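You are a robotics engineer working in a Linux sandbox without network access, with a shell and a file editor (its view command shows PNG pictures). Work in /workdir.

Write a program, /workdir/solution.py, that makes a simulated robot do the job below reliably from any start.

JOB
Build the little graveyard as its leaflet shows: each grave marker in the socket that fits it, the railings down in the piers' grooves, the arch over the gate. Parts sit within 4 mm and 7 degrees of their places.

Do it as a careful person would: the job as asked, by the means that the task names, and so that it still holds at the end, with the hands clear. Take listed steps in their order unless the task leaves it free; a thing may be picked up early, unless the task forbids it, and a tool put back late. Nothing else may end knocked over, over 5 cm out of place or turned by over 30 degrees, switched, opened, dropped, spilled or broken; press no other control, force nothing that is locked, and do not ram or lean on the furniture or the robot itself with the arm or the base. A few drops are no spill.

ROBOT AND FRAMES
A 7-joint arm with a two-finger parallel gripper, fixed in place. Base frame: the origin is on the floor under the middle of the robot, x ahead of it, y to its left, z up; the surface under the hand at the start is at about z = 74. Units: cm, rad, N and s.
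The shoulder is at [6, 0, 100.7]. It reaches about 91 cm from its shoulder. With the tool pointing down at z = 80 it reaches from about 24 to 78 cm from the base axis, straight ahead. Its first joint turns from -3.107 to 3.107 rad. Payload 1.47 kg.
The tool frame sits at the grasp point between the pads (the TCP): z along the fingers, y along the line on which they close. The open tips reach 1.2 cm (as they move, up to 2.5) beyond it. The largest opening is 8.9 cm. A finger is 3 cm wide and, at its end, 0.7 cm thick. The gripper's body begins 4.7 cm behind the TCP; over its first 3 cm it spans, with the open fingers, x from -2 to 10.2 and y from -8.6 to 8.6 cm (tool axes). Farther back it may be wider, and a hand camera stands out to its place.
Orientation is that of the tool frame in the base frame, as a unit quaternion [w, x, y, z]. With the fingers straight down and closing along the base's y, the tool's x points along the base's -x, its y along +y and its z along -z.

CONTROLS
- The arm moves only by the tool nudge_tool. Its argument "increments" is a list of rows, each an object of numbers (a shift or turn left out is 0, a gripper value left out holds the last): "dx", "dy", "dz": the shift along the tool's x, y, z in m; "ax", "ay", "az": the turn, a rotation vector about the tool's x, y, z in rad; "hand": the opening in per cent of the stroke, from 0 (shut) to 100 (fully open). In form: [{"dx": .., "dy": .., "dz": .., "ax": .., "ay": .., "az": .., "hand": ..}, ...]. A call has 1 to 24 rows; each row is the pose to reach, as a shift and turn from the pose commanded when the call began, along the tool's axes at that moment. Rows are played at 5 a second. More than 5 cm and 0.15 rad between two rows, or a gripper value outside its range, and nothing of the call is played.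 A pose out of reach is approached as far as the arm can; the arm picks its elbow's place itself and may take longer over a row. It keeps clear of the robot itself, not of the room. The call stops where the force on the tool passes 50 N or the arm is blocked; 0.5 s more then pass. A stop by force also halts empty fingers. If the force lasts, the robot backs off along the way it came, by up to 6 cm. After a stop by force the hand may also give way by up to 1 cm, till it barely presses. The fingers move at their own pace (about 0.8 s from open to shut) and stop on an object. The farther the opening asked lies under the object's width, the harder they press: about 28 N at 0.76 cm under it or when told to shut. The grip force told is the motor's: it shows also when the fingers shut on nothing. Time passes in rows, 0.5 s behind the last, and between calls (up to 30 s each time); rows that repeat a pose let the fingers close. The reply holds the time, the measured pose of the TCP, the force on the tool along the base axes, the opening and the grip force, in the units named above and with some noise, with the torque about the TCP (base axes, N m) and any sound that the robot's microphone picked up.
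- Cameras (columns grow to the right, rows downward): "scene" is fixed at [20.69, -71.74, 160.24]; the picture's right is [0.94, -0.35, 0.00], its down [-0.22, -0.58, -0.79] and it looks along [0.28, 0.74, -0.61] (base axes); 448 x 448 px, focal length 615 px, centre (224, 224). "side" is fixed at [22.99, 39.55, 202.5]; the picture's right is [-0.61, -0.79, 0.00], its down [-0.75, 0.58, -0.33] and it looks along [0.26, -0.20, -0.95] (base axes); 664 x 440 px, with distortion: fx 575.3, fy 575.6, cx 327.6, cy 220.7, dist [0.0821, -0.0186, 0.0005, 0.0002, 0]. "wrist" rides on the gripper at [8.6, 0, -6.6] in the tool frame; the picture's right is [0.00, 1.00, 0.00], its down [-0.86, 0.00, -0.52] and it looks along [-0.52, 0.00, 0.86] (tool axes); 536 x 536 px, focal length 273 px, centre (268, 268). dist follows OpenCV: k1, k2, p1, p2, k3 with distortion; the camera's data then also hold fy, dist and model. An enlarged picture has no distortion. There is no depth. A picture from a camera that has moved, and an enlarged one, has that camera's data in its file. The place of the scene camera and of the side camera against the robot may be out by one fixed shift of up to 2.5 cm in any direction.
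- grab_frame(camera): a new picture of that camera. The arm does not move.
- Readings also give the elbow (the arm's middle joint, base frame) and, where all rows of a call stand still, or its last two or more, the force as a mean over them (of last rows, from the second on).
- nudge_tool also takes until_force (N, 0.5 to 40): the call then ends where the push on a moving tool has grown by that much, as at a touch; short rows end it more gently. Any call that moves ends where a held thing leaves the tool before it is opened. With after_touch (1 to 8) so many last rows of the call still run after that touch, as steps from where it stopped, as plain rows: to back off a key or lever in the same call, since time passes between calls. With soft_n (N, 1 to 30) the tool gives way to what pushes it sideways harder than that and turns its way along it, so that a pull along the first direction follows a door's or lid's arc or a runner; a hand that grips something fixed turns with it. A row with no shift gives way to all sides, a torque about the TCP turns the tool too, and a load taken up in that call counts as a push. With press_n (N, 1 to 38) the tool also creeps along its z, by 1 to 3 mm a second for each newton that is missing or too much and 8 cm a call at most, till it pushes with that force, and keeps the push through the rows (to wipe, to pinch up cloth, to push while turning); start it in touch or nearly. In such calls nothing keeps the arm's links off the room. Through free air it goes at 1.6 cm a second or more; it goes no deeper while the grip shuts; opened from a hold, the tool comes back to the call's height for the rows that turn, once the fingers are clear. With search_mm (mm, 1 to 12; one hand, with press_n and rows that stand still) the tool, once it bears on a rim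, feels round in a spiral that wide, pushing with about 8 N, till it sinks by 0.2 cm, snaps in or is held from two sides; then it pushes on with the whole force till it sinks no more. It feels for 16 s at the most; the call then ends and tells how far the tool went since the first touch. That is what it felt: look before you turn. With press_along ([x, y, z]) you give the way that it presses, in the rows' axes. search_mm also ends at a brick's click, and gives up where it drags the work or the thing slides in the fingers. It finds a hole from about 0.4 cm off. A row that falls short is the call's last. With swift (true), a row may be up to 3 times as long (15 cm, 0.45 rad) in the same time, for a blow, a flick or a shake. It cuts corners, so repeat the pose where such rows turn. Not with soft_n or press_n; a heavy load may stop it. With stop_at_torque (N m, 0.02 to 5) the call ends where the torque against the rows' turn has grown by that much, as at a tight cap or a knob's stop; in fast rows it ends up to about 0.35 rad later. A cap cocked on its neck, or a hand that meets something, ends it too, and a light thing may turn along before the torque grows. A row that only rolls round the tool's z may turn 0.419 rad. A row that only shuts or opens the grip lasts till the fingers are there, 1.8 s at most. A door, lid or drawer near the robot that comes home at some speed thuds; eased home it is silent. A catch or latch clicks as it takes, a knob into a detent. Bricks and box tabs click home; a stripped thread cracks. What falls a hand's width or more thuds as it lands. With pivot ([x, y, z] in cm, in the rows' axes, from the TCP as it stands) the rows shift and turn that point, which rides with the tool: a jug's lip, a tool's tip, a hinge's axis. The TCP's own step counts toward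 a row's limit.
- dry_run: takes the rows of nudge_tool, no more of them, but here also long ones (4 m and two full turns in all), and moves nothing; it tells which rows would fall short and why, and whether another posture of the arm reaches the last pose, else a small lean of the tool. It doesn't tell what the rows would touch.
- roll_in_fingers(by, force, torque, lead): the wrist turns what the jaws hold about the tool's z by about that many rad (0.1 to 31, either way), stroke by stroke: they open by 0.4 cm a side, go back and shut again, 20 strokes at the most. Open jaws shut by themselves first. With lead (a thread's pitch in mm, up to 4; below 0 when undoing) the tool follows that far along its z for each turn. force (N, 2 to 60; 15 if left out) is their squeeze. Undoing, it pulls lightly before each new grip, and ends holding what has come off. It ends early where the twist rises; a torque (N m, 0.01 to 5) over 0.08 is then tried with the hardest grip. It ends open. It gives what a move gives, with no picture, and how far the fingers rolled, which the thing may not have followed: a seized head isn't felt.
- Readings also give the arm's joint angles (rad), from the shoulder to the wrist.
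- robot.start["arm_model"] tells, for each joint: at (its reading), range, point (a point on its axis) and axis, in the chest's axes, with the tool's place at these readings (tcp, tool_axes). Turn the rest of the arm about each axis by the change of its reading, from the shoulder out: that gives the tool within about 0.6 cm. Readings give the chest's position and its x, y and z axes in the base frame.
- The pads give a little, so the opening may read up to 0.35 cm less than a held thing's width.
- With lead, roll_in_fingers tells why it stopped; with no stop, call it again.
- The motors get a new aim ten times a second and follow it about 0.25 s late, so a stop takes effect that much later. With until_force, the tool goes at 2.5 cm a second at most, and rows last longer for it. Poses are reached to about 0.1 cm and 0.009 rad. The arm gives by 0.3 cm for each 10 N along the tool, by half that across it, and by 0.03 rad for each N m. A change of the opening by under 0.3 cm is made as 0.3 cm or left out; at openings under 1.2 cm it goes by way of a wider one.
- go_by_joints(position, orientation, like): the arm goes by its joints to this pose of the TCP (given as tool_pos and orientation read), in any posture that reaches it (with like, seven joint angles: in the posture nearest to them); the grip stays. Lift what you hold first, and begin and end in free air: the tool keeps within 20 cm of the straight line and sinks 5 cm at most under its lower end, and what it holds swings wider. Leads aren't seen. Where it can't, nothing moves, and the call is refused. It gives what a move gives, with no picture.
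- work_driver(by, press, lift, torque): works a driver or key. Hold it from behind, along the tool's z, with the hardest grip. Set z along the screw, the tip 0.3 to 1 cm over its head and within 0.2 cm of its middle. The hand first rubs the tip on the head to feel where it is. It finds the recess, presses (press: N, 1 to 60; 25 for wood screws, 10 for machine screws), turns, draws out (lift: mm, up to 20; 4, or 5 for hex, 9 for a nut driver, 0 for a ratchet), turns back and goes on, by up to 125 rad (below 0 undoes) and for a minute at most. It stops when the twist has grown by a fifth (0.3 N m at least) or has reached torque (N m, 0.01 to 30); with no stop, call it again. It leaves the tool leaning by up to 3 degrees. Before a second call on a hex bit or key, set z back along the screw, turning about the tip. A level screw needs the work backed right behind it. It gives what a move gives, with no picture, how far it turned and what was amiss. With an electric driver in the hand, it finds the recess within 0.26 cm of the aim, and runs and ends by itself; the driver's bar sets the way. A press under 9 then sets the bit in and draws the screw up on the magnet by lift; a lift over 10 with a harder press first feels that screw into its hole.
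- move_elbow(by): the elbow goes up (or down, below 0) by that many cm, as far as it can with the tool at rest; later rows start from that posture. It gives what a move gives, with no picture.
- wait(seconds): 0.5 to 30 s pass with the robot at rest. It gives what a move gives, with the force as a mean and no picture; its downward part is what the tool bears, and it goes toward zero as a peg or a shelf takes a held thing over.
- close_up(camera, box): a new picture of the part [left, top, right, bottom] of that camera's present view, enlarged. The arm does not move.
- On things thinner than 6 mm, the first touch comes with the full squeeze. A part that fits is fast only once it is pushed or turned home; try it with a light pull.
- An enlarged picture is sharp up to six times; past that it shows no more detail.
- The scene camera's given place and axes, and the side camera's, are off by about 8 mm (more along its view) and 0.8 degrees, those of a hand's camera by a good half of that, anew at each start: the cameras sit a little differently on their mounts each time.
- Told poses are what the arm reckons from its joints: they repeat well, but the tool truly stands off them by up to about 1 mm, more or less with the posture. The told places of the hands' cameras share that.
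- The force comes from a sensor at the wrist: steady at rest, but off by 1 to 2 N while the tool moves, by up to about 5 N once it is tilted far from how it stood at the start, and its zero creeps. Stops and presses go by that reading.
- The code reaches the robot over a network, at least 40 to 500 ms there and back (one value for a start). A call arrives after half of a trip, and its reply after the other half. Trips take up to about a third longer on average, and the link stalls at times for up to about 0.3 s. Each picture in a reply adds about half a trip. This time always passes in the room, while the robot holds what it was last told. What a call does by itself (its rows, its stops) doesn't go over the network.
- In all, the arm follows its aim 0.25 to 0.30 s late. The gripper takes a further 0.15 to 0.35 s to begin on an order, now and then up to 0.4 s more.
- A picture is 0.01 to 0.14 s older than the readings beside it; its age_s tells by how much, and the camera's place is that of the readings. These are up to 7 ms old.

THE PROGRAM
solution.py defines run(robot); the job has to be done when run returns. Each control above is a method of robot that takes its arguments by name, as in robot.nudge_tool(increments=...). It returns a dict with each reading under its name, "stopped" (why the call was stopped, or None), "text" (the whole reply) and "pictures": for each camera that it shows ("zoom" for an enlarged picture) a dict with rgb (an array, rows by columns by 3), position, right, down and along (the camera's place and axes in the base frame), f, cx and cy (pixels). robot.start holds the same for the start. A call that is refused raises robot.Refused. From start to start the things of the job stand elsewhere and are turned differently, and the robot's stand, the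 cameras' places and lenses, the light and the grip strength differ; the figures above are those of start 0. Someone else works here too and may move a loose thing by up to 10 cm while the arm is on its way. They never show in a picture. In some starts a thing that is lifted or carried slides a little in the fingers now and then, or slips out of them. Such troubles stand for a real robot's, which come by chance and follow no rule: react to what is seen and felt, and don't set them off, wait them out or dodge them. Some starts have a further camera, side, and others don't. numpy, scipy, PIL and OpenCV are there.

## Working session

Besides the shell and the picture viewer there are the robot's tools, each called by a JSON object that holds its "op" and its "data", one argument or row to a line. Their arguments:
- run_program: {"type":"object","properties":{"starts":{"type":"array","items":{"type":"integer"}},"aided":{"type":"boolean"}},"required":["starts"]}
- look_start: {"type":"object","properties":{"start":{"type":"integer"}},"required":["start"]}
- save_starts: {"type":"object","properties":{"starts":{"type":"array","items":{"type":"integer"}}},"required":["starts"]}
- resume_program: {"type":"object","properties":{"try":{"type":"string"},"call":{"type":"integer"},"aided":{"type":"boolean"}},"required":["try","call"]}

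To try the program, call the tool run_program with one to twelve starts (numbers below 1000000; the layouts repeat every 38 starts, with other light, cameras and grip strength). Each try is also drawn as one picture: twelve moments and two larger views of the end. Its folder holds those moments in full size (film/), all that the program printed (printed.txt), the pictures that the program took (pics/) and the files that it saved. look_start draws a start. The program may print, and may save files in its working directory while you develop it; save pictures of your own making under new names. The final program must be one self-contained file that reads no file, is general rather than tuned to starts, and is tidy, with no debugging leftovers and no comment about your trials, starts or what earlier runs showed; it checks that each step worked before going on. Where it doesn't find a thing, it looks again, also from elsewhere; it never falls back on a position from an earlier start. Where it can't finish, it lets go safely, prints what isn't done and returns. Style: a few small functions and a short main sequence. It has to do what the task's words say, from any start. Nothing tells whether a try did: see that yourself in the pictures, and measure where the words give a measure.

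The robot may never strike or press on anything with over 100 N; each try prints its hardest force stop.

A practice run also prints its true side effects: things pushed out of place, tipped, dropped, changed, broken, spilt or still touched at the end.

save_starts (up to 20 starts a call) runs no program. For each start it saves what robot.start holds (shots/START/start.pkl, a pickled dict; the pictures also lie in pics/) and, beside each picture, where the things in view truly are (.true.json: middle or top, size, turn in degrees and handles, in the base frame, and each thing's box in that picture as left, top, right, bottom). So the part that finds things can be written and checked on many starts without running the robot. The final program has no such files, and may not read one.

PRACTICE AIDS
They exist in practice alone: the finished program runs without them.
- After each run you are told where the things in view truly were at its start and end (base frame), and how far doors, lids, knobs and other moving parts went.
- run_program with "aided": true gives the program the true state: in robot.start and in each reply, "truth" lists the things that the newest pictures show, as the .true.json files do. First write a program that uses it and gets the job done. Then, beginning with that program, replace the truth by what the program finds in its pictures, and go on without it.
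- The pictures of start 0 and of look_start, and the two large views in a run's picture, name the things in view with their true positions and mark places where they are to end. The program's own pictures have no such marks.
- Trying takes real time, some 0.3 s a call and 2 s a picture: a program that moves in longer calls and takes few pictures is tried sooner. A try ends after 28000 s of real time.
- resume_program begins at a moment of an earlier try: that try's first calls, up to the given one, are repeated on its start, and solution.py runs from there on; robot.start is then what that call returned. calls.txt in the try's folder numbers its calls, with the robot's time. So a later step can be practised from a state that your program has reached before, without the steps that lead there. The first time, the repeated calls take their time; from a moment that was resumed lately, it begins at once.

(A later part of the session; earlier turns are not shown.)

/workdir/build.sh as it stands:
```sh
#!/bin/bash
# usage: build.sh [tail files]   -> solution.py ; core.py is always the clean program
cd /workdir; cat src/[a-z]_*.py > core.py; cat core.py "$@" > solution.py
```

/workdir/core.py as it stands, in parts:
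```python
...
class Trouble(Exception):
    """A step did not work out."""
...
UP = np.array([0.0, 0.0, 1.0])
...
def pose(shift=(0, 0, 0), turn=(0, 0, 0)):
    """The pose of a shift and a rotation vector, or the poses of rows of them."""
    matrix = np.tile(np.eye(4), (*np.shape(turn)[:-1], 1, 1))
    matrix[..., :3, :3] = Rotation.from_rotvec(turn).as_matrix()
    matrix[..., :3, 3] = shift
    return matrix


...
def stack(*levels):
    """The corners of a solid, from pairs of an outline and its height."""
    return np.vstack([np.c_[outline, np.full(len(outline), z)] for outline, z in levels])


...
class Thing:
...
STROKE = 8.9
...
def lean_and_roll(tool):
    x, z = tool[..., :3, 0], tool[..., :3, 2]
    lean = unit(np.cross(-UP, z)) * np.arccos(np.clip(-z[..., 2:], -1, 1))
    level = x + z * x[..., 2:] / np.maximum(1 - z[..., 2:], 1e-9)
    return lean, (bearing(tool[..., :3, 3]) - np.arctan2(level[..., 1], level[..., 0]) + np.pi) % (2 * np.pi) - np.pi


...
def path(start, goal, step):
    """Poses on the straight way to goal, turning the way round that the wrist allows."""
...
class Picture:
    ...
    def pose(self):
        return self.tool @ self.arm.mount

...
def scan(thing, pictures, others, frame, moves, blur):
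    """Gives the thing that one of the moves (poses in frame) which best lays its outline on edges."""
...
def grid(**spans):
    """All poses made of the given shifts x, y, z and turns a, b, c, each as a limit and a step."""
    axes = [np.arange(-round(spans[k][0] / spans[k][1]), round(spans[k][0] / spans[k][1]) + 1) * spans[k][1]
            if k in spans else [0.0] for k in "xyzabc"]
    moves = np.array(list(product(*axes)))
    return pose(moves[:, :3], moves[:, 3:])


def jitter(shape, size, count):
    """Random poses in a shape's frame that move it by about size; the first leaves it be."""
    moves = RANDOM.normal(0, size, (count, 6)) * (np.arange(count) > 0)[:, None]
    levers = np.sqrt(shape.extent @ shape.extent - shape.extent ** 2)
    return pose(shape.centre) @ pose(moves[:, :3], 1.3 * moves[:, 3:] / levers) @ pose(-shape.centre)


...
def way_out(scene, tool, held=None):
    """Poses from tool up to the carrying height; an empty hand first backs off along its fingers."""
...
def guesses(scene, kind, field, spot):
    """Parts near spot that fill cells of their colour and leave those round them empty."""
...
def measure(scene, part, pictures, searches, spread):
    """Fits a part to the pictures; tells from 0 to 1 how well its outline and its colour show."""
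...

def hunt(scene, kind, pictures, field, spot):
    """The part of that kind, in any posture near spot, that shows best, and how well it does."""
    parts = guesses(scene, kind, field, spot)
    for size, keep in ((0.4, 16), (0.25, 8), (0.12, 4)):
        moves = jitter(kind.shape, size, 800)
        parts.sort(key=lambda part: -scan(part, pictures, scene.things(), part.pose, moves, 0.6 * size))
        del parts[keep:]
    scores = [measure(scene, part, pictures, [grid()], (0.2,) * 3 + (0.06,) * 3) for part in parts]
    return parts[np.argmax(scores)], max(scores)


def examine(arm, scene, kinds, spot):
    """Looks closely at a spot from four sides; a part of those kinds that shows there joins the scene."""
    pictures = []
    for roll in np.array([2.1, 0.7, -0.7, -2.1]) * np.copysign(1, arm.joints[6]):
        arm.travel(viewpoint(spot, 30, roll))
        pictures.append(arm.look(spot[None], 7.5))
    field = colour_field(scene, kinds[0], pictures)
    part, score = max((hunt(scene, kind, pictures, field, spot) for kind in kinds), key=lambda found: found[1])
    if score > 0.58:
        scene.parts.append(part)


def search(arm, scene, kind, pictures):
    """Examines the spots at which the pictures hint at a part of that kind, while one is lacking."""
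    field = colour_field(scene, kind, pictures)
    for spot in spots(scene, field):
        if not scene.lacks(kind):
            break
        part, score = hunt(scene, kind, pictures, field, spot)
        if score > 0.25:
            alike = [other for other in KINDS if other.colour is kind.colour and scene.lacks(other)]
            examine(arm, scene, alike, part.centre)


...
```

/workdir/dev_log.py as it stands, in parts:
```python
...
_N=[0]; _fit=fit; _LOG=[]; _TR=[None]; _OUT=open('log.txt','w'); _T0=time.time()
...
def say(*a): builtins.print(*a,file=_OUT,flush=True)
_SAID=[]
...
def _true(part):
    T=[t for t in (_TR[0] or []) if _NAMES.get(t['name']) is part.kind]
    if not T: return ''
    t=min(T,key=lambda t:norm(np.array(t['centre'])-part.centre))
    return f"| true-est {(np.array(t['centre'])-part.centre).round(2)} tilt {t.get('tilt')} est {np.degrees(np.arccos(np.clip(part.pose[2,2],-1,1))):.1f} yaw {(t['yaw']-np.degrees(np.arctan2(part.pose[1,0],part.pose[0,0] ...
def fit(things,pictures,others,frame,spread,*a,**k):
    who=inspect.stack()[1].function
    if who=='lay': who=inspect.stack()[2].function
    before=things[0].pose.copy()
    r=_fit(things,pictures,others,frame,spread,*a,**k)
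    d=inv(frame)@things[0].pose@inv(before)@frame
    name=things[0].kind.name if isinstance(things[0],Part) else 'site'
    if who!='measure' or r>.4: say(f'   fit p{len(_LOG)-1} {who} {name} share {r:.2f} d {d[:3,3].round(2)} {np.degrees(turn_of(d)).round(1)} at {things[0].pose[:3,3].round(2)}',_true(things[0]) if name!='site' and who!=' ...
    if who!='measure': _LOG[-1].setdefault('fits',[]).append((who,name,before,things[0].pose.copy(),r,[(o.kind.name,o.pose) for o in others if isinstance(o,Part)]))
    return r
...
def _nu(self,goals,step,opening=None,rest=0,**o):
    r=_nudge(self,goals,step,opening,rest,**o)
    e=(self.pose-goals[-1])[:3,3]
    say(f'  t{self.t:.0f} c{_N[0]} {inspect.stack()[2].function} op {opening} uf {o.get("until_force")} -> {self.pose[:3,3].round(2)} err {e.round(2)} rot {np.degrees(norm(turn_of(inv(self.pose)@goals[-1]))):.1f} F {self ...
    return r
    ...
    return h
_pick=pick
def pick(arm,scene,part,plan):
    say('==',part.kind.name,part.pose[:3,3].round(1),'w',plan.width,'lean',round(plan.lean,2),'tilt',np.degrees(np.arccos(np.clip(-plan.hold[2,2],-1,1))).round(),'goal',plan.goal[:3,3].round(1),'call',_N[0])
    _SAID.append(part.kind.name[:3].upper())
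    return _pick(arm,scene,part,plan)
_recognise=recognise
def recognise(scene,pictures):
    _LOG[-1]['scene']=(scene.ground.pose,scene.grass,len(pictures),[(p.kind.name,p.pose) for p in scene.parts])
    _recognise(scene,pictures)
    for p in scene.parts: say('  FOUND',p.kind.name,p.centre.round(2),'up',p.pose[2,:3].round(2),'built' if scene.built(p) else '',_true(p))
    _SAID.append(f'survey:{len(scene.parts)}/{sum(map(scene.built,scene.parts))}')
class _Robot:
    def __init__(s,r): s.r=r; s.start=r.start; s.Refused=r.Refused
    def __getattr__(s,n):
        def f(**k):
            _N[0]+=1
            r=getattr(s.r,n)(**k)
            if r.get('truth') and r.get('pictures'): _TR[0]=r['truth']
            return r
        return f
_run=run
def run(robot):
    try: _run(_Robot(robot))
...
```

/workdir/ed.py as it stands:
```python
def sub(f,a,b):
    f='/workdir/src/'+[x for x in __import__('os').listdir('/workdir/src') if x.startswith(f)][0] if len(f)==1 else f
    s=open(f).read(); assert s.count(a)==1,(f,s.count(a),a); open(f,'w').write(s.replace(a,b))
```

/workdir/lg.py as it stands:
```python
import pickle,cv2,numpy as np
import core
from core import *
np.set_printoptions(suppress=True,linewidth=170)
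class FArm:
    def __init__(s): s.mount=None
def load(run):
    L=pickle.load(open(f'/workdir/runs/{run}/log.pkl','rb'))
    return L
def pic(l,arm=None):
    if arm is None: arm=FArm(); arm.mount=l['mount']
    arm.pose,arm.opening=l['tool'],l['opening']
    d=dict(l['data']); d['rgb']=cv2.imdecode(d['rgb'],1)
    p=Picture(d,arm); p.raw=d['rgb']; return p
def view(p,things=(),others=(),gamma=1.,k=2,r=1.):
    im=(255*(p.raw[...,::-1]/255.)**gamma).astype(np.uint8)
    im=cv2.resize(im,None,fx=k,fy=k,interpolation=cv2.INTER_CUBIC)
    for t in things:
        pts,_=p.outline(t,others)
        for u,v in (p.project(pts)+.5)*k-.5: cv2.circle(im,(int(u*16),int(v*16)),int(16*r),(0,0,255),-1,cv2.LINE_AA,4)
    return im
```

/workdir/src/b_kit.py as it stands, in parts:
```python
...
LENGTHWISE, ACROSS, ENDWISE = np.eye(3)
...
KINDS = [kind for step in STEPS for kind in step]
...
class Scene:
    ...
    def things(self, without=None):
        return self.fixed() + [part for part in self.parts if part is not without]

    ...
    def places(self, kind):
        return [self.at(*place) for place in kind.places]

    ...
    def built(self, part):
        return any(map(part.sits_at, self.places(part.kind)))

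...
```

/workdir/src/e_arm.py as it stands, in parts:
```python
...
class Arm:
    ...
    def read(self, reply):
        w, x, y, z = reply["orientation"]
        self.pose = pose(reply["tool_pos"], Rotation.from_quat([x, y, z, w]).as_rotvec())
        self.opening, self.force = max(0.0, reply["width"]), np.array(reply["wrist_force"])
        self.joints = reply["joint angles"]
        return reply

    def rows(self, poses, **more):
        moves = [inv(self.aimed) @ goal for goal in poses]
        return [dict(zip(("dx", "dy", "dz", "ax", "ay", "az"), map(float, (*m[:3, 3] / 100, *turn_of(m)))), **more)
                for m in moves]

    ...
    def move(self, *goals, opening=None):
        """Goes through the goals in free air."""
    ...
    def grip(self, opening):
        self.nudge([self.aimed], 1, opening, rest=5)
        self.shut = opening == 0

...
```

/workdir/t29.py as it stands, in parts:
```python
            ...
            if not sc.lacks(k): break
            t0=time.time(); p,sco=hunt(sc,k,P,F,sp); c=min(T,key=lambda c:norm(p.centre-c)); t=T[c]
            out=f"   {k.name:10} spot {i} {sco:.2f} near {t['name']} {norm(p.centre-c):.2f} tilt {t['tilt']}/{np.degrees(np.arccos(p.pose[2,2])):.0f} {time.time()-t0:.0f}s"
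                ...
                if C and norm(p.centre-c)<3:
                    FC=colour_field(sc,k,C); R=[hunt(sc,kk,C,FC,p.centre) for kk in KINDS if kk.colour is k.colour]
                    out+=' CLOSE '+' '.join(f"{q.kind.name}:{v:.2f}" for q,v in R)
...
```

```bash
cd /workdir && python - <<'E'
from ed import sub
sub('g','''def hunt(scene, kind, pictures, field, spot):
    """The part of that kind, in any posture near spot, that shows best, and how well it does."""
    parts = guesses(scene, kind, field, spot)
    for size, keep in ((0.4, 16), (0.25, 8), (0.12, 4)):
        moves = jitter(kind.shape, size, 800)
        parts.sort(key=lambda part: -scan(part, pictures, scene.things(), part.pose, moves, 0.6 * size))
        del parts[keep:]
    scores = [measure(scene, part, pictures, [grid()], (0.2,) * 3 + (0.06,) * 3) for part in parts]
    return parts[np.argmax(scores)], max(scores)
''','''def sift(scene, parts, pictures):
    """Lays the guessed parts on the pictures; returns the one that shows best, and how well it does."""
    for size, keep in ((0.4, 16), (0.25, 8), (0.12, 4)):
        moves = jitter(parts[0].shape, size, 800)
        parts = sorted(parts, key=lambda part: -scan(part, pictures, scene.things(), part.pose, moves, 0.6 * size))[:keep]
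    scores = [measure(scene, part, pictures, [grid()], (0.2,) * 3 + (0.06,) * 3) for part in parts]
    return parts[np.argmax(scores)], max(scores)


def likenesses(part):
    """The part as it is, rolled onto its next side, and turned end over end."""
    centre = part.shape.centre
    turns = [pose(turn=a * LENGTHWISE) @ pose(turn=c * UP) for a in (0, np.pi) for c in (0, np.pi / 2)]
    return [replace(part, pose=part.pose @ pose(centre + shift * UP) @ turn @ pose(-centre))
            for turn, shift in product(turns, (0, -0.8, 0.8))]
''')
sub('g','''    part, score = max((hunt(scene, kind, pictures, field, spot) for kind in kinds), key=lambda found: found[1])
    if score > 0.58:
''','''    rough = [sift(scene, guesses(scene, kind, field, spot), pictures)[0] for kind in kinds]
    part, score = max((sift(scene, likenesses(part), pictures) for part in rough), key=lambda found: found[1])
    if score > 0.52:
''')
sub('g','''        part, score = hunt(scene, kind, pictures, field, spot)
        if score > 0.25:''','''        part, score = sift(scene, guesses(scene, kind, field, spot), pictures)
        if score > 0.25:''')
s=open('dev_log.py').read()
s=s.replace("if who!='measure' or r>.4: say(","if who!='measure': say(")
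i=s.index('_pick=pick'); j=s.index('class _Robot')
s=s[:i]+'''_pick=pick
def pick(arm,scene,part,plan):
    f=lambda t:f"lean {np.degrees(norm(lean_and_roll(t)[0])):.0f} roll {lean_and_roll(t)[1]:.1f} cam {t[2,0]:.1f}"
    tier='A' if any(norm((plan.goal-p)[:3,3])<.1 for p in scene.places(part.kind)) else 'B' if plan.goal[2,2]>.9 else 'D'
    tilt=np.degrees(np.arccos(np.clip(part.pose[2,2],-1,1)))
    say('==',part.kind.name,tier,part.centre.round(1),f'tilt {tilt:.0f} w',plan.width,'d',plan.depth,'tip',round(plan.lean,2),'pick',f(part.pose@plan.approach),'put',f(plan.goal@plan.hold),'goal',plan.goal[:3,3].round(1),'call',_N[0],f'[{time.time()-_T0:.0f}s]')
    _SAID.append(part.kind.name[:3].upper()+(f'({tier} t{tilt:.0f} w{plan.width} d{plan.depth})' if tier!='A' or tilt>8 else ''))
    return _pick(arm,scene,part,plan)
_survey=survey
def survey(arm,scene):
    say('== survey call',_N[0],f'[{time.time()-_T0:.0f}s]')
    _survey(arm,scene)
    for p in scene.parts: say('  FOUND',p.kind.name,p.centre.round(2),'up',p.pose[2,:3].round(2),'built' if scene.built(p) else '',_true(p))
    _SAID.append(f'S{len(scene.parts)}/{sum(map(scene.built,scene.parts))}')
_recognise=recognise
def recognise(scene,pictures):
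    _recognise(scene,pictures)
    _LOG[-1]['scene']=(scene.ground.pose,scene.grass,len(pictures),[(p.kind.name,p.pose) for p in scene.parts])
_sift=sift
def sift(scene,parts,pictures):
    p,v=_sift(scene,parts,pictures); say(f'   sift p{len(_LOG)-1} {inspect.stack()[1].function} {p.kind.name} {v:.2f} at {p.centre.round(1)}',_true(p)); return p,v
'''+s[j:]
s=s.replace("def __init__(s,r): s.r=r; s.start=r.start; s.Refused=r.Refused","def __init__(s,r): s.r=r; s.start=r.start if 'wrist' in r.start.get('pictures',{}) else {**r.start,**r.grab_frame(camera='wrist')}; s.Refused=r.Refused")
s=s.replace("q3 {self.joints[2]:.2f} q7 {self.joints[6]:.2f}","q3567 {np.array(self.joints)[[2,4,5,6]].round(1)}")
open('dev_log.py','w').write(s)
open('dev_drop2.py','w').write('''

_put=put; _DR=[]
def put(arm,scene,part,plan):
    """practice only: let go of some parts on their way"""
    if not _DR:
        rng=np.random.default_rng(int(abs(scene.grass).sum()*1e6))
        _DR.extend([rng,[KINDS[i] for i in rng.choice(8,NDROP,replace=False,p=np.array(PDROP)/sum(PDROP))]])
    rng,todo=_DR
    if part.kind not in todo: return _put(arm,scene,part,plan)
    todo.remove(part.kind)
    top=way_out(scene, plan.goal @ plan.hold, Thing(part.shape, plan.goal))[-1]
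    if rng.random()<.25:
        arm.move(pose((*rng.normal(0,.4,2),-rng.uniform(0,5)),(0,0,0))@arm.aimed@pose(turn=rng.normal(0,.05,3)))
    else:
        way=path(arm.aimed,top,3.5); n=rng.integers(len(way))
        poses=way[:n+4]; rows=arm.rows(poses)[:24]
        for r in rows[max(0,min(n,20)-1):]: r['hand']=float(min(100,100*(plan.width+1.5)/STROKE))
        arm.read(arm.robot.nudge_tool(increments=rows)); arm.aimed=arm.pose
    arm.grip(plan.width+1.5)
    raise Trouble('DROP')
NDROP=2; PDROP=[1,1,1,1,1,3,2,1]
''')
E
sed -e 's/p,sco=hunt(sc,k,P,F,sp)/p,sco=sift(sc,guesses(sc,k,F,sp),P)/' -e 's/R=\[hunt(sc,kk,C,FC,p.centre) for kk in KINDS if kk.colour is k.colour\]/R=[sift(sc,likenesses(sift(sc,guesses(sc,kk,FC,p.centre),C)[0]),C) for kk in KINDS if kk.colour is k.colour and sc.lacks(kk)]/' -i t29.py
./build.sh dev_log.py dev_drop2.py; (OMP_NUM_THREADS=1 timeout 570 python t29.py 20 23 > o1.txt 2>&1 & OMP_NUM_THREADS=1 timeout 570 python t29.py 26 22 > o2.txt 2>&1; wait); cat o1.txt o2.txt | cut -c1-170 | grep CLOSE
```

```text
   cross      spot 0 0.61 near grave cross 0.14 tilt 0/1 5s CLOSE cross:0.79 e 0.11 t 0
   obelisk    spot 0 0.74 near pointed obelisk 0.06 tilt 108/107 4s CLOSE obelisk:0.79 e 0.08 t 108
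   headstone  spot 1 0.29 near tall gate pier 0.76 tilt 0/166 4s CLOSE headstone:0.28 tall pier:0.81 arch:0.16 e 0.07 t 0
   headstone  spot 2 0.71 near round headstone 0.07 tilt 90/90 4s CLOSE headstone:0.84 arch:0.20 e 0.05 t 90
   tall pier  spot 0 0.61 near short corner pier 1.32 tilt 0/1 5s CLOSE tall pier:0.72 short pier:0.87 arch:0.26 e 0.06 t 0
   tall pier  spot 1 0.41 near short corner pier 0.11 tilt 0/1 5s CLOSE tall pier:0.70 short pier:0.88 arch:0.25 e 0.09 t 0
   tall pier  spot 2 0.75 near tall gate pier 0.08 tilt 90/90 5s CLOSE tall pier:0.72 arch:0.34 e 0.10 t 90
   tall pier  spot 3 0.69 near tall gate pier 0.09 tilt 90/90 5s CLOSE tall pier:0.79 arch:0.26 e 0.11 t 90
   tall pier  spot 0 0.73 near tall gate pier 0.09 tilt 0/0 5s CLOSE tall pier:0.90 short pier:0.71 arch:0.19 e 0.07 t 0
   tall pier  spot 2 0.42 near short corner pier 1.32 tilt 90/89 5s CLOSE tall pier:0.30 short pier:0.81 arch:0.27 e 0.08 t 90
   tall pier  spot 3 0.48 near tall gate pier 0.24 tilt 0/180 4s CLOSE tall pier:0.85 short pier:0.47 arch:0.15 e 0.08 t 0
   short pier spot 0 0.71 near short corner pier 0.06 tilt 0/1 4s CLOSE short pier:0.83 arch:0.21 e 0.09 t 0
   railing    spot 0 0.51 near fence railing 0.22 tilt 25/26 8s CLOSE railing:0.76 e 0.23 t 25
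   railing    spot 1 0.62 near fence railing 0.21 tilt 89/89 6s CLOSE railing:0.77 e 0.22 t 89
   gate       spot 0 0.59 near graveyard gate 0.23 tilt 64/64 8s CLOSE gate:0.81 e 0.19 t 64
   arch       spot 0 0.66 near gate arch 0.13 tilt 0/0 5s CLOSE arch:0.66 e 0.11 t 0
```

{"op": "run_program", "data": {
  "starts": [19,32,33,34,35,36],
  "aided": true
}}

```text
start 19: the program ran to its end; ended at 1845 s after 652 calls; force stops 0; side effects: none; picture: runs/016_start19/film.png
truly, at the start (base frame, cm): short corner pier middle [56.3, 12.5, 79.0], turned -90.0 degrees; tall gate pier middle [65.8, 20.5, 80.3], turned 0.0 degrees; tall gate pier middle [65.3, -26.5, 80.3], turned -90.0 degrees; short corner pier middle [56.8, 20.0, 79.0], turned 0.0 degrees; fence railing middle [74.3, 13.5, 77.4], turned -90.0 degrees; fence railing middle [74.3, 1.5, 77.4], turned -90.0 degrees; graveyard gate middle [74.3, -9.5, 78.6], turned -90.0 degrees; gate arch middle [77.7, -1.9, 78.0], turned 96.0 degrees; round headstone middle [72.2, -31.4, 78.3], turned 103.0 degrees; pointed obelisk middle [65.3, 11.5, 79.8], turned -60.0 degrees; grave cross middle [43.2, -34.7, 75.6], turned 140.0 degrees; graveyard ground middle [60.8, -8.0, 76.2], turned -90.0 degrees; little graveyard board middle [66.8, -8.0, 75.0], turned -90.0 degrees
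truly, at the end (base frame, cm): short corner pier middle [55.7, 3.2, 79.6], turned -90.0 degrees; tall gate pier middle [55.7, -4.4, 81.0], turned -90.0 degrees; tall gate pier middle [55.7, -11.6, 81.0], turned -90.0 degrees; short corner pier middle [55.7, -19.2, 79.6], turned 90.0 degrees; fence railing middle [55.7, -15.3, 79.6], turned 90.0 degrees; fence railing middle [55.7, -0.5, 79.6], turned -90.0 degrees; graveyard gate middle [55.7, -8.0, 79.6], turned -90.0 degrees; gate arch middle [55.7, -8.0, 88.7], turned 90.0 degrees; round headstone middle [65.0, -0.2, 78.9], turned 89.0 degrees; pointed obelisk middle [65.1, -8.0, 80.4], turned -90.0 degrees; grave cross middle [65.1, -15.8, 79.6], turned -90.0 degrees; tea towel middle [59.8, -55.3, 76.0], its own corners [[59.2, -68.5, 74.1], [65.8, -57.1, 74.2], [54.1, -44.8, 74.1], [57.1, -63.7, 75.9]], 23% lying open; graveyard ground middle [60.8, -8.0, 76.2], turned -90.0 degrees; little graveyard board middle [66.8, -8.0, 75.0], turned -90.0 degrees
S11/0; OBE; CRO(A t78 w1.0 d1.0); HEA; rim1.4; rim1.5; the headstone does not sit in its place; S11/3; TAL; TAL; SHO; DROP; S11/5; SHO; SHO; RAI; DROP; S11/7; RAI; RAI(D t81 w5.05 d0.2); the railing was not gripped; S11/8; RAI(D t80 w5.05 d0.2); the railing was not gripped; S11/8; RAI(D t88 w6.5 d0.2); RAI(B t90 w6.5 d0.17); RAI; GAT; ARC; S11/11 [1308s]

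start 32: the program ran to its end; ended at 1353 s after 520 calls; force stops 0; side effects: none; picture: runs/016_start32/film.png
truly, at the start (base frame, cm): short corner pier middle [56.3, 2.5, 79.0], turned -90.0 degrees; tall gate pier middle [65.8, 10.5, 80.3], turned 0.0 degrees; tall gate pier middle [65.3, -36.5, 80.3], turned -90.0 degrees; short corner pier middle [56.8, 10.0, 79.0], turned 0.0 degrees; fence railing middle [74.3, 3.5, 77.4], turned -90.0 degrees; fence railing middle [74.3, -8.5, 77.4], turned -90.0 degrees; graveyard gate middle [74.3, -19.5, 78.6], turned -90.0 degrees; gate arch middle [76.7, -29.0, 78.0], turned -3.0 degrees; round headstone middle [67.6, -40.8, 78.3], turned 16.0 degrees; pointed obelisk middle [63.0, 3.3, 79.8], turned 17.0 degrees; grave cross middle [55.2, -45.4, 79.0], turned -107.0 degrees; graveyard ground middle [60.8, -18.0, 76.2], turned -90.0 degrees; little graveyard board middle [66.8, -18.0, 75.0], turned -90.0 degrees
truly, at the end (base frame, cm): short corner pier middle [55.6, -29.2, 79.6], turned -89.0 degrees; tall gate pier middle [55.6, -14.4, 81.0], turned -90.0 degrees; tall gate pier middle [55.7, -21.6, 81.0], turned -90.0 degrees; short corner pier middle [55.7, -6.8, 79.6], turned -90.0 degrees; fence railing middle [55.7, -10.7, 79.6], turned -90.0 degrees; fence railing middle [55.7, -25.3, 79.6], turned -91.0 degrees; graveyard gate middle [55.6, -18.0, 79.6], turned -90.0 degrees; gate arch middle [55.6, -18.0, 88.7], turned 90.0 degrees; round headstone middle [65.1, -10.2, 78.9], turned 90.0 degrees; pointed obelisk middle [65.1, -18.0, 80.4], turned -30.0 degrees; grave cross middle [65.0, -25.8, 79.6], turned 90.0 degrees; tea towel middle [59.8, -65.3, 76.0], its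 own corners [[59.2, -78.5, 74.1], [65.8, -67.1, 74.2], [54.1, -54.8, 74.1], [57.1, -73.7, 75.9]], 23% lying open; graveyard ground middle [60.8, -18.0, 76.2], turned -90.0 degrees; little graveyard board middle [66.8, -18.0, 75.0], turned -90.0 degrees
S11/0; CRO; DROP; S11/0; CRO; OBE; HEA; TAL; TAL; SHO; SHO; RAI; RAI; GAT; DROP; S11/9; GAT(D t90 w4.7 d0.2); GAT(B t90 w4.7 d0.17); GAT; ARC; S11/11 [1051s]

start 33: the program ran to its end; ended at 1723 s after 709 calls; force stops 0; side effects: none; picture: runs/016_start33/film.png
truly, at the start (base frame, cm): short corner pier middle [56.3, 12.5, 79.0], turned -90.0 degrees; tall gate pier middle [65.8, 20.5, 80.3], turned 0.0 degrees; tall gate pier middle [65.3, -26.5, 80.3], turned -90.0 degrees; short corner pier middle [56.8, 20.0, 79.0], turned 0.0 degrees; fence railing middle [74.3, 13.5, 77.4], turned -90.0 degrees; fence railing middle [74.3, 1.5, 77.4], turned -90.0 degrees; graveyard gate middle [74.3, -9.5, 78.6], turned -90.0 degrees; gate arch middle [80.6, -8.6, 78.0], turned -91.0 degrees; round headstone middle [73.5, -40.3, 78.3], turned -83.0 degrees; pointed obelisk middle [62.9, 10.1, 79.8], turned -118.0 degrees; grave cross middle [47.1, -29.0, 78.1], turned 108.0 degrees
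truly, at the end (base frame, cm): short corner pier middle [55.6, -19.2, 79.6], turned -90.0 degrees; tall gate pier middle [55.7, -4.4, 81.0], turned -90.0 degrees; tall gate pier middle [55.7, -11.6, 81.0], turned -90.0 degrees; short corner pier middle [55.7, 3.2, 79.6], turned -90.0 degrees; fence railing middle [55.7, -0.5, 79.6], turned -90.0 degrees; fence railing middle [55.7, -15.3, 79.6], turned -90.0 degrees; graveyard gate middle [55.7, -8.0, 79.6], turned -90.0 degrees; gate arch middle [55.7, -8.0, 88.7], turned 90.0 degrees; round headstone middle [65.1, -0.2, 78.9], turned -90.0 degrees; pointed obelisk middle [65.0, -8.0, 80.4], turned -29.0 degrees; grave cross middle [65.0, -15.8, 79.6], turned 90.0 degrees; tea towel middle [59.8, -55.3, 76.0], its own corners [[59.1, -68.6, 74.1], [65.7, -57.1, 74.2], [54.1, -44.8, 74.1], [57.0, -63.8, 75.9]], 23% lying open; graveyard ground middle [60.8, -8.0, 76.2], turned -90.0 degrees; little graveyard board middle [66.8, -8.0, 75.0], turned -90.0 degrees
S11/0; CRO; DROP; S11/0; OBE; HEA; slide headstone [-0.1 -0.   0.2] [0. 0. 0.]; CRO(D t88 w8.2 d0.55); CRO(A t93 w4.0 d0.35); a move was stopped: stopped in row 13: the held thing left the tool; the commanded pose is now the measured on; S11/2; CRO(A t93 w4.0 d0.35); slide cross [-0.2 -0.1  0.1] [0. 2. 0.]; TAL; TAL; rim1.5; SHO; SHO; rim1.5; RAI; RAI; slide railing [0.  0.  0.5] [ 0. -0.  0.]; GAT; DROP; S11/9; GAT(D t64 w4.7 d0.17); GAT(B t90 w4.7 d0.17); slide gate [-0.6  0.   0.4] [-0. 12.  0.]; GAT; ARC; S11/11 [1284s]

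start 34: the program ran to its end; ended at 1252 s after 515 calls; force stops 0; side effects: none; picture: runs/016_start34/film.png
truly, at the start (base frame, cm): short corner pier middle [51.3, 12.5, 79.0], turned -90.0 degrees; tall gate pier middle [60.8, 20.5, 80.3], turned 0.0 degrees; tall gate pier middle [60.3, -26.5, 80.3], turned -90.0 degrees; short corner pier middle [51.8, 20.0, 79.0], turned 0.0 degrees; fence railing middle [69.3, 13.5, 77.4], turned -90.0 degrees; fence railing middle [69.3, 1.5, 77.4], turned -90.0 degrees; graveyard gate middle [69.3, -9.5, 78.6], turned -90.0 degrees; gate arch middle [73.7, -28.3, 78.0], turned -73.0 degrees; round headstone middle [65.0, -34.4, 78.3], turned 167.0 degrees; pointed obelisk middle [75.4, -10.1, 79.8], turned -50.0 degrees; grave cross middle [32.4, -11.5, 78.1], turned -163.0 degrees; graveyard ground middle [55.8, -8.0, 76.2], turned -90.0 degrees; little graveyard board middle [61.8, -8.0, 75.0], turned -90.0 degrees
truly, at the end (base frame, cm): short corner pier middle [50.7, -19.2, 79.6], turned -90.0 degrees; tall gate pier middle [50.7, -4.4, 81.0], turned -90.0 degrees; tall gate pier middle [50.7, -11.6, 81.0], turned -90.0 degrees; short corner pier middle [50.7, 3.2, 79.6], turned -90.0 degrees; fence railing middle [50.7, -0.6, 79.6], turned -90.0 degrees; fence railing middle [50.7, -15.4, 79.6], turned -89.0 degrees; graveyard gate middle [50.6, -8.0, 79.6], turned -90.0 degrees; gate arch middle [50.7, -8.0, 88.7], turned -90.0 degrees; round headstone middle [60.1, -0.1, 78.9], turned -90.0 degrees; pointed obelisk middle [60.0, -8.0, 80.4], turned 30.0 degrees; grave cross middle [60.0, -15.7, 79.6], turned -90.0 degrees; tea towel middle [54.8, -55.3, 76.0], its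 own corners [[54.2, -68.5, 74.1], [60.8, -57.1, 74.2], [49.1, -44.8, 74.1], [52.1, -63.7, 75.9]], 23% lying open; graveyard ground middle [55.8, -8.0, 76.2], turned -90.0 degrees; little graveyard board middle [61.8, -8.0, 75.0], turned -90.0 degrees
S11/0; CRO; OBE; HEA; DROP; S11/2; HEA; TAL; TAL; SHO; SHO; RAI; RAI; GAT; DROP; S11/9; GAT(D t64 w4.7 d0.35); GAT(B t90 w4.7 d0.17); GAT; ARC; S11/11 [950s]

start 35: the program ran to its end; ended at 1445 s after 596 calls; force stops 0; side effects: none; picture: runs/016_start35/film.png
truly, at the start (base frame, cm): short corner pier middle [51.3, 17.5, 79.0], turned -90.0 degrees; tall gate pier middle [60.8, 25.5, 80.3], turned 0.0 degrees; tall gate pier middle [60.3, -21.5, 80.3], turned -90.0 degrees; short corner pier middle [51.8, 25.0, 79.0], turned 0.0 degrees; fence railing middle [69.3, 18.5, 77.4], turned -90.0 degrees; fence railing middle [69.3, 6.5, 77.4], turned -90.0 degrees; graveyard gate middle [69.3, -4.5, 78.6], turned -90.0 degrees; gate arch middle [71.9, -16.7, 78.0], turned 150.0 degrees; round headstone middle [57.2, -32.8, 78.3], turned -71.0 degrees; pointed obelisk middle [76.3, 16.5, 79.8], turned -3.0 degrees; grave cross middle [51.1, -32.9, 79.0], turned 147.0 degrees; graveyard ground middle [55.8, -3.0, 76.2], turned -90.0 degrees; little graveyard board middle [61.8, -3.0, 75.0], turned -90.0 degrees
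truly, at the end (base frame, cm): short corner pier middle [50.6, -14.2, 79.6], turned -89.0 degrees; tall gate pier middle [50.6, 0.6, 81.0], turned -90.0 degrees; tall gate pier middle [50.6, -6.6, 81.0], turned -90.0 degrees; short corner pier middle [50.7, 8.2, 79.6], turned -90.0 degrees; fence railing middle [50.6, -10.4, 79.6], turned -90.0 degrees; fence railing middle [50.7, 4.5, 79.6], turned -90.0 degrees; graveyard gate middle [50.7, -3.0, 79.6], turned -90.0 degrees; gate arch middle [50.7, -2.9, 88.7], turned 90.0 degrees; round headstone middle [60.0, 4.8, 78.9], turned 90.0 degrees; pointed obelisk middle [60.0, -3.0, 80.4], turned 30.0 degrees; grave cross middle [60.1, -10.8, 79.6], turned -89.0 degrees; tea towel middle [54.8, -50.3, 76.0], its own corners [[54.2, -63.5, 74.1], [60.8, -52.1, 74.2], [49.1, -39.8, 74.1], [52.1, -58.7, 75.9]], 23% lying open; graveyard ground middle [55.8, -3.0, 76.2], turned -90.0 degrees; little graveyard board middle [61.8, -3.0, 75.0], turned -90.0 degrees
S11/0; CRO; OBE; HEA; TAL; TAL; SHO; SHO; RAI; DROP; S11/7; RAI; RAI(D t90 w6.5 d0.2); RAI(B t90 w6.5 d0.17); the railing is not where it was; S11/8; RAI(B t90 w6.5 d0.17); rim0.9; RAI; GAT; slide gate [ 0.2  0.  -0.1] [ 0.  0. -0.]; ARC; DROP; S11/10; ARC(A t95 w1.95 d0.17); S11/11 [1130s]

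start 36: the program ran to its end; ended at 2721 s after 954 calls; force stops 0; side effects: none; picture: runs/016_start36/film.png
truly, at the start (base frame, cm): short corner pier middle [51.3, 17.5, 79.0], turned -90.0 degrees; tall gate pier middle [60.8, 25.5, 80.3], turned 0.0 degrees; tall gate pier middle [60.3, -21.5, 80.3], turned -90.0 degrees; short corner pier middle [51.8, 25.0, 79.0], turned 0.0 degrees; fence railing middle [69.3, 18.5, 77.4], turned -90.0 degrees; fence railing middle [69.3, 6.5, 77.4], turned -90.0 degrees; graveyard gate middle [69.3, -4.5, 78.6], turned -90.0 degrees; gate arch middle [74.4, -21.2, 78.0], turned -122.0 degrees; round headstone middle [68.4, -33.4, 78.3], turned 77.0 degrees; pointed obelisk middle [72.8, 12.4, 79.8], turned 3.0 degrees; grave cross middle [40.2, -11.2, 78.1], turned 144.0 degrees; graveyard ground middle [55.8, -3.0, 76.2], turned -90.0 degrees; little graveyard board middle [61.8, -3.0, 75.0], turned -90.0 degrees
truly, at the end (base frame, cm): short corner pier middle [51.3, 17.5, 79.0], turned -90.0 degrees; tall gate pier middle [60.8, 25.5, 80.3], turned 0.0 degrees; tall gate pier middle [60.3, -21.5, 80.3], turned -90.0 degrees; short corner pier middle [51.8, 25.0, 79.0], turned 0.0 degrees; fence railing middle [69.3, 18.5, 77.4], turned -90.0 degrees; fence railing middle [69.3, 6.5, 77.4], turned -90.0 degrees; graveyard gate middle [69.3, -4.5, 78.6], turned -90.0 degrees; gate arch middle [74.4, -21.2, 78.0], turned -122.0 degrees; round headstone middle [60.0, 4.8, 78.9], turned 90.0 degrees; pointed obelisk middle [60.0, -3.0, 80.4], turned -30.0 degrees; grave cross middle [60.1, -10.8, 79.6], turned -90.0 degrees; little graveyard board middle [61.8, -3.0, 75.0], turned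 -90.0 degrees; graveyard ground middle [55.8, -3.0, 76.2], turned -90.0 degrees; tea towel middle [54.8, -50.3, 76.0], its own corners [[54.2, -63.5, 74.1], [60.8, -52.1, 74.2], [49.1, -39.8, 74.1], [52.1, -58.7, 75.9]], 23% lying open; little graveyard leaflet middle [88.8, -3.0, 87.3], turned -90.0 degrees
S11/0; CRO; rim1.6; HEA; slide headstone [ 0.4  0.  -0.3] [ 1. -3. -0.]; rim1.7; rim1.7; rim1.7; rim1.7; rim1.7; rim1.7; rim1.7; rim1.7; the headstone does not go in; S10/1; HEA; rim1.6; rim1.6; rim1.6; rim1.7; rim1.7; rim1.7; rim1.7; rim1.7; the headstone does not go in; S10/1; HEA; a move was stopped: stopped in row 10: the held thing left the tool; the commanded pose is now the measured on; S11/1; OBE; HEA(A t90 w3.6 d0.35); slide headstone [-0.3  0.   0.2] [-0. -1. -0.]; TAL; the tall pier is not where it was; a move fell short; a move fell short; a move fell short; a move fell short; a move fell short; a move fell short; a move fell short; a move fell short; a move fell short; a move fell short; Not done: these parts are not in place: cross, obelisk, headstone [2240s]
```

```bash
cd /workdir && grep -n "==\|PRINT" runs/016_start36/log.txt | cut -c1-200 | head -50; awk '/== headstone/{c++} c==1' runs/016_start36/log.txt | head -48 | cut -c1-210
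```

```text
19:== survey call 20 [13s]
177:== cross A [ 40.1 -11.2  78.2] tilt 0 w 1.0 d 1.0 tip 0.0 pick lean 0 roll 0.3 cam -0.0 put lean 0 roll -1.8 cam -0.0 goal [ 60.1 -10.7  77.3] call 217 [657s]
221:== headstone A [ 68.4 -33.3  78.2] tilt 1 w 1.2 d 1.0 tip 0.0 pick lean 1 roll 1.3 cam 0.0 put lean 0 roll -1.5 cam -0.0 goal [59.6  4.9 77.3] call 241 [687s]
326:PRINT the headstone does not go in
331:== survey call 293 [744s]
471:== headstone A [37.7 -3.5 77.5] tilt 0 w 1.2 d 1.0 tip 0.0 pick lean 0 roll -1.5 cam 0.0 put lean 0 roll -1.5 cam -0.0 goal [59.6  4.9 77.3] call 461 [1306s]
575:PRINT the headstone does not go in
580:== survey call 509 [1354s]
754:== headstone A [37.6 -3.6 77.5] tilt 0 w 1.2 d 1.0 tip 0.0 pick lean 0 roll 1.6 cam -0.0 put lean 0 roll -1.5 cam -0.0 goal [59.6  4.9 77.3] call 699 [1921s]
767:PRINT a move was stopped: stopped in row 10: the held thing left the tool; the commanded pose is now the measured one
770:== survey call 712 [1938s]
859:== obelisk A [72.7 12.5 79.8] tilt 1 w 1.7 d 1.0 tip 0.0 pick lean 1 roll -0.9 cam 0.0 put lean 0 roll -0.6 cam -0.0 goal [59.8 -2.9 77.3] call 813 [2150s]
892:== headstone A [42.4 -7.4 74.8] tilt 90 w 3.6 d 0.35 tip 0.0 pick lean 30 roll 1.8 cam -0.5 put lean 60 roll 0.1 cam 0.9 goal [59.6  4.9 77.3] call 831 [2170s]
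928:== tall pier A [59.9 25.5 80.4] tilt 0 w 2.0 d 1.0 tip 0.0 pick lean 0 roll 0.4 cam -0.0 put lean 0 roll 1.6 cam 0.0 goal [50.3  0.4 77.3] call 856 [2193s]
933:PRINT the tall pier is not where it was
936:== survey call 862 [2197s]
953:PRINT a move fell short
957:PRINT a move fell short
961:PRINT a move fell short
965:PRINT a move fell short
969:PRINT a move fell short
973:PRINT a move fell short
977:PRINT a move fell short
981:PRINT a move fell short
985:PRINT a move fell short
989:== survey call 919 [2222s]
1007:PRINT a move fell short
1011:PRINT Not done: these parts are not in place: cross, obelisk, headstone
== headstone A [ 68.4 -33.3  78.2] tilt 1 w 1.2 d 1.0 tip 0.0 pick lean 1 roll 1.3 cam 0.0 put lean 0 roll -1.5 cam -0.0 goal [59.6  4.9 77.3] call 241 [687s]
  t695 c243 travel op 2.5999999999999996 uf None -> [ 67.75 -32.74  90.73] err [ 0.11  0.01 -0.06] rot 0.4 F [-0.3  0.1 -0.3] w 2.59 q3567 [-0.4  0.3  1.5  1.2]  
  t697 c245 travel op None uf None -> [ 67.58 -32.73  90.81] err [-0.06  0.02  0.02] rot 0.1 F [-0.6  0.5 -0.1] w 2.59 q3567 [-0.4  0.3  1.4  1.2]  
   fit p75 confirm headstone share 1.00 d [0.03 0.01 0.01] [-0.2  0.   0.4] at [ 68.39 -33.32  76.44] | true-est [-0.01 -0.12  0.06] tilt 0 est 1.3 yaw -2
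   fit p75 confirm headstone share 1.00 d [-0.02  0.01  0.01] [-0.2  0.   0.4] at [ 68.39 -33.32  76.44] | true-est [-0.01 -0.12  0.06] tilt 0 est 1.3 yaw -2
  t698 c247 pick op None uf None -> [ 67.57 -32.72  90.81] err [-0.1  -0.01  0.02] rot 0.5 F [-0.5 -0.2  0. ] w 2.59 q3567 [-0.4  0.3  1.4  1.2]  
  t704 c248 pick op None uf 6.0 -> [ 68.42 -33.18  81.32] err [-0.01  0.04 -0.01] rot 0.2 F [-0.6  0.5  0.3] w 2.59 q3567 [-0.4  0.3  1.2  1.2]  
   fit p76 confirm headstone share 0.83 d [-0.09  0.1   0.02] [-0.1 -0.1 -0.8] at [ 68.3  -33.22  76.46] | true-est [ 0.09 -0.22  0.04] tilt 0 est 1.4 yaw -1
   fit p76 confirm headstone share 0.81 d [ 0.   -0.05  0.02] [-0.1 -0.2 -0.6] at [ 68.28 -33.22  76.46] | true-est [ 0.11 -0.23  0.04] tilt 0 est 1.4 yaw -2
  t705 c250 pick op None uf None -> [ 68.37 -33.13  81.37] err [ 0.04 -0.02  0.02] rot 0.1 F [-0.2  0.2 -0.2] w 2.59 q3567 [-0.4  0.3  1.2  1.2]  
  t708 c251 pick op 0 uf None -> [ 68.37 -33.13  81.35] err [ 0.03 -0.02 -0.  ] rot 0.1 F [-0.2  0.3 -0.1] w 1.19 q3567 [-0.4  0.3  1.2  1.2]  
  t711 c252 pick op None uf None -> [ 66.7  -32.3   94.82] err [-0.05 -0.03  0.05] rot 0.1 F [-0.4  0.3  0. ] w 1.19 q3567 [-0.4  0.3  1.5  1.2]  
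  t719 c254 travel op None uf None -> [59.66  4.93 94.65] err [ 0.05  0.03 -0.1 ] rot 0.4 F [-0.5  0.1 -0.4] w 1.19 q3567 [ 0.2 -0.1  1.1 -1.5]  
   fit p77 sight headstone share 0.71 d [ 0.    0.03 -0.09] [ 0.3  0.1 -0.1] at [59.67  4.93 89.85] | true-est [ 0.02  0.07 -0.05] tilt 1 est 0.3 yaw -0
   fit p77 sight headstone share 0.72 d [ 0.01  0.03 -0.05] [ 0.3  0.1 -0.1] at [59.67  4.93 89.85] | true-est [ 0.02  0.07 -0.05] tilt 1 est 0.3 yaw -0
   fit p77 sight headstone share 0.78 d [ 0.02  0.03 -0.01] [ 0.6  0.9 -0.3] at [59.65  5.08 90.07] | true-est [ 0.03 -0.16 -0.27] tilt 1 est 2.7 yaw -1
   slide [ 0.36  0.04 -0.33] [ 0.5 -2.5 -0.3] | true-est [ 0.03 -0.16 -0.27] tilt 1 est 2.7 yaw -1
  t725 c256 lower op None uf 5 -> [59.62  4.5  83.77] err [ 0.04 -0.04 -0.05] rot 0.2 F [-0.9  0.2 -0.6] w 1.19 q3567 [ 0.1 -0.   0.8 -1.5]  
   lower to 2.00 got 1.95
   fit p78 sight headstone share 0.98 d [-0.01  0.    0.03] [ 0.1  0.1 -0. ] at [59.66  4.86 79.18] | true-est [ 0.14 -0.15 -0.28] tilt 2 est 0.2 yaw -1
   fit p78 sight headstone share 0.98 d [-0.01  0.    0.03] [ 0.1  0.1 -0. ] at [59.66  4.86 79.18] | true-est [ 0.14 -0.15 -0.28] tilt 2 est 0.2 yaw -1
   fit p78 sight headstone share 0.94 d [-0.    0.01  0.01] [ 0.1 -0.1 -0. ] at [59.67  4.82 79.1 ] | true-est [ 0.14 -0.09 -0.2 ] tilt 2 est 1.1 yaw -1
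   slide [-0.02  0.01  0.03] [ 0.1  0.1 -0. ] | true-est [ 0.14 -0.15 -0.28] tilt 2 est 0.2 yaw -1
   fit p78 aim site share 0.39 d [ 0.06 -0.13  0.  ] [-0.  0.  0.] at [55.52 -3.09 77.26] 
  t726 c258 lower op None uf 5 -> [59.57  4.47 83.66] err [ 0.12 -0.02 -0.09] rot 0.2 F [-0.4  0.2 -0.2] w 1.19 q3567 [ 0.1 -0.   0.8 -1.5]  
   lower to 1.90 got 1.81
  t729 c259 lower op None uf 12 -> [59.62  4.49 83.57] err [0.17 0.   1.02] rot 0.1 F [-0.3 -0.1  0.5] w 1.19 q3567 [ 0.1 -0.   0.8 -1.5] TOUCH 
   lower to 0.70 got 1.72
  t730 c260 lower op None uf 5 -> [59.33  4.43 83.76] err [-0.12 -0.06 -0.09] rot 0.1 F [-0.1  0.3 -0.1] w 1.19 q3567 [ 0.1 -0.   0.8 -1.5]  
   lower to 2.00 got 1.91
   fit p79 sight headstone share 0.98 d [-0.01  0.    0.01] [0.  0.1 0. ] at [59.37  4.77 79.15] | true-est [ 0.13 -0.16 -0.25] tilt 2 est 0.1 yaw -1
   fit p79 sight headstone share 0.98 d [-0.01  0.    0.01] [0.  0.1 0. ] at [59.37  4.77 79.15] | true-est [ 0.13 -0.16 -0.25] tilt 2 est 0.1 yaw -1
   fit p79 sight headstone share 0.98 d [-0.01  0.    0.01] [0.  0.1 0. ] at [59.37  4.77 79.15] | true-est [ 0.13 -0.16 -0.25] tilt 2 est 0.1 yaw -1
   slide [-0.02  0.    0.01] [0.  0.1 0. ] | true-est [ 0.13 -0.16 -0.25] tilt 2 est 0.1 yaw -1
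   fit p79 aim site share 0.38 d [ 0.04 -0.11  0.  ] [-0. -0.  0.] at [55.54 -3.07 77.26] 
  t731 c262 lower op None uf 5 -> [59.34  4.43 83.76] err [-0.13 -0.09 -0.  ] rot 0.1 F [-0.2  0.4 -0.2] w 1.19 q3567 [ 0.1 -0.   0.8 -1.5]  
   lower to 1.90 got 1.90
  t734 c263 lower op None uf 12 -> [59.5   4.47 83.57] err [ 0.03 -0.05  1.01] rot 0.2 F [ 0.  -0.1  1.2] w 1.19 q3567 [ 0.1 -0.   0.8 -1.5] TOUCH 
   lower to 0.70 got 1.71
  t735 c264 lower op None uf 5 -> [59.31  4.48 83.77] err [-0.16 -0.04 -0.09] rot 0.2 F [-0.2  0.2  0. ] w 1.19 q3567 [ 0.1 -0.   0.8 -1.5]  
   lower to 2.00 got 1.91
   fit p80 sight headstone share 0.98 d [-0.01  0.    0.01] [ 0.   0.1 -0. ] at [59.34  4.8  79.16] | true-est [ 0.05 -0.1  -0.16] tilt 2 est 0.1 yaw -1
   fit p80 sight headstone share 0.98 d [-0.01  0.    0.01] [ 0.   0.1 -0. ] at [59.34  4.8  79.16] | true-est [ 0.05 -0.1  -0.16] tilt 2 est 0.1 yaw -1
   fit p80 sight headstone share 0.98 d [-0.01  0.    0.01] [ 0.   0.1 -0. ] at [59.34  4.8  79.16] | true-est [ 0.05 -0.1  -0.16] tilt 2 est 0.1 yaw -1
   slide [-0.01  0.    0.01] [ 0.   0.1 -0. ] | true-est [ 0.05 -0.1  -0.16] tilt 2 est 0.1 yaw -1
   fit p80 aim site share 0.43 d [ 0.01 -0.11  0.  ] [-0. -0.  0.] at [55.54 -3.03 77.26] 
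  t737 c266 lower op None uf 5 -> [59.32  4.65 83.71] err [-0.14  0.   -0.06] rot 0.3 F [-0.1  0.4 -0.5] w 1.19 q3567 [ 0.1 -0.   0.8 -1.5]  
   lower to 1.90 got 1.84
```

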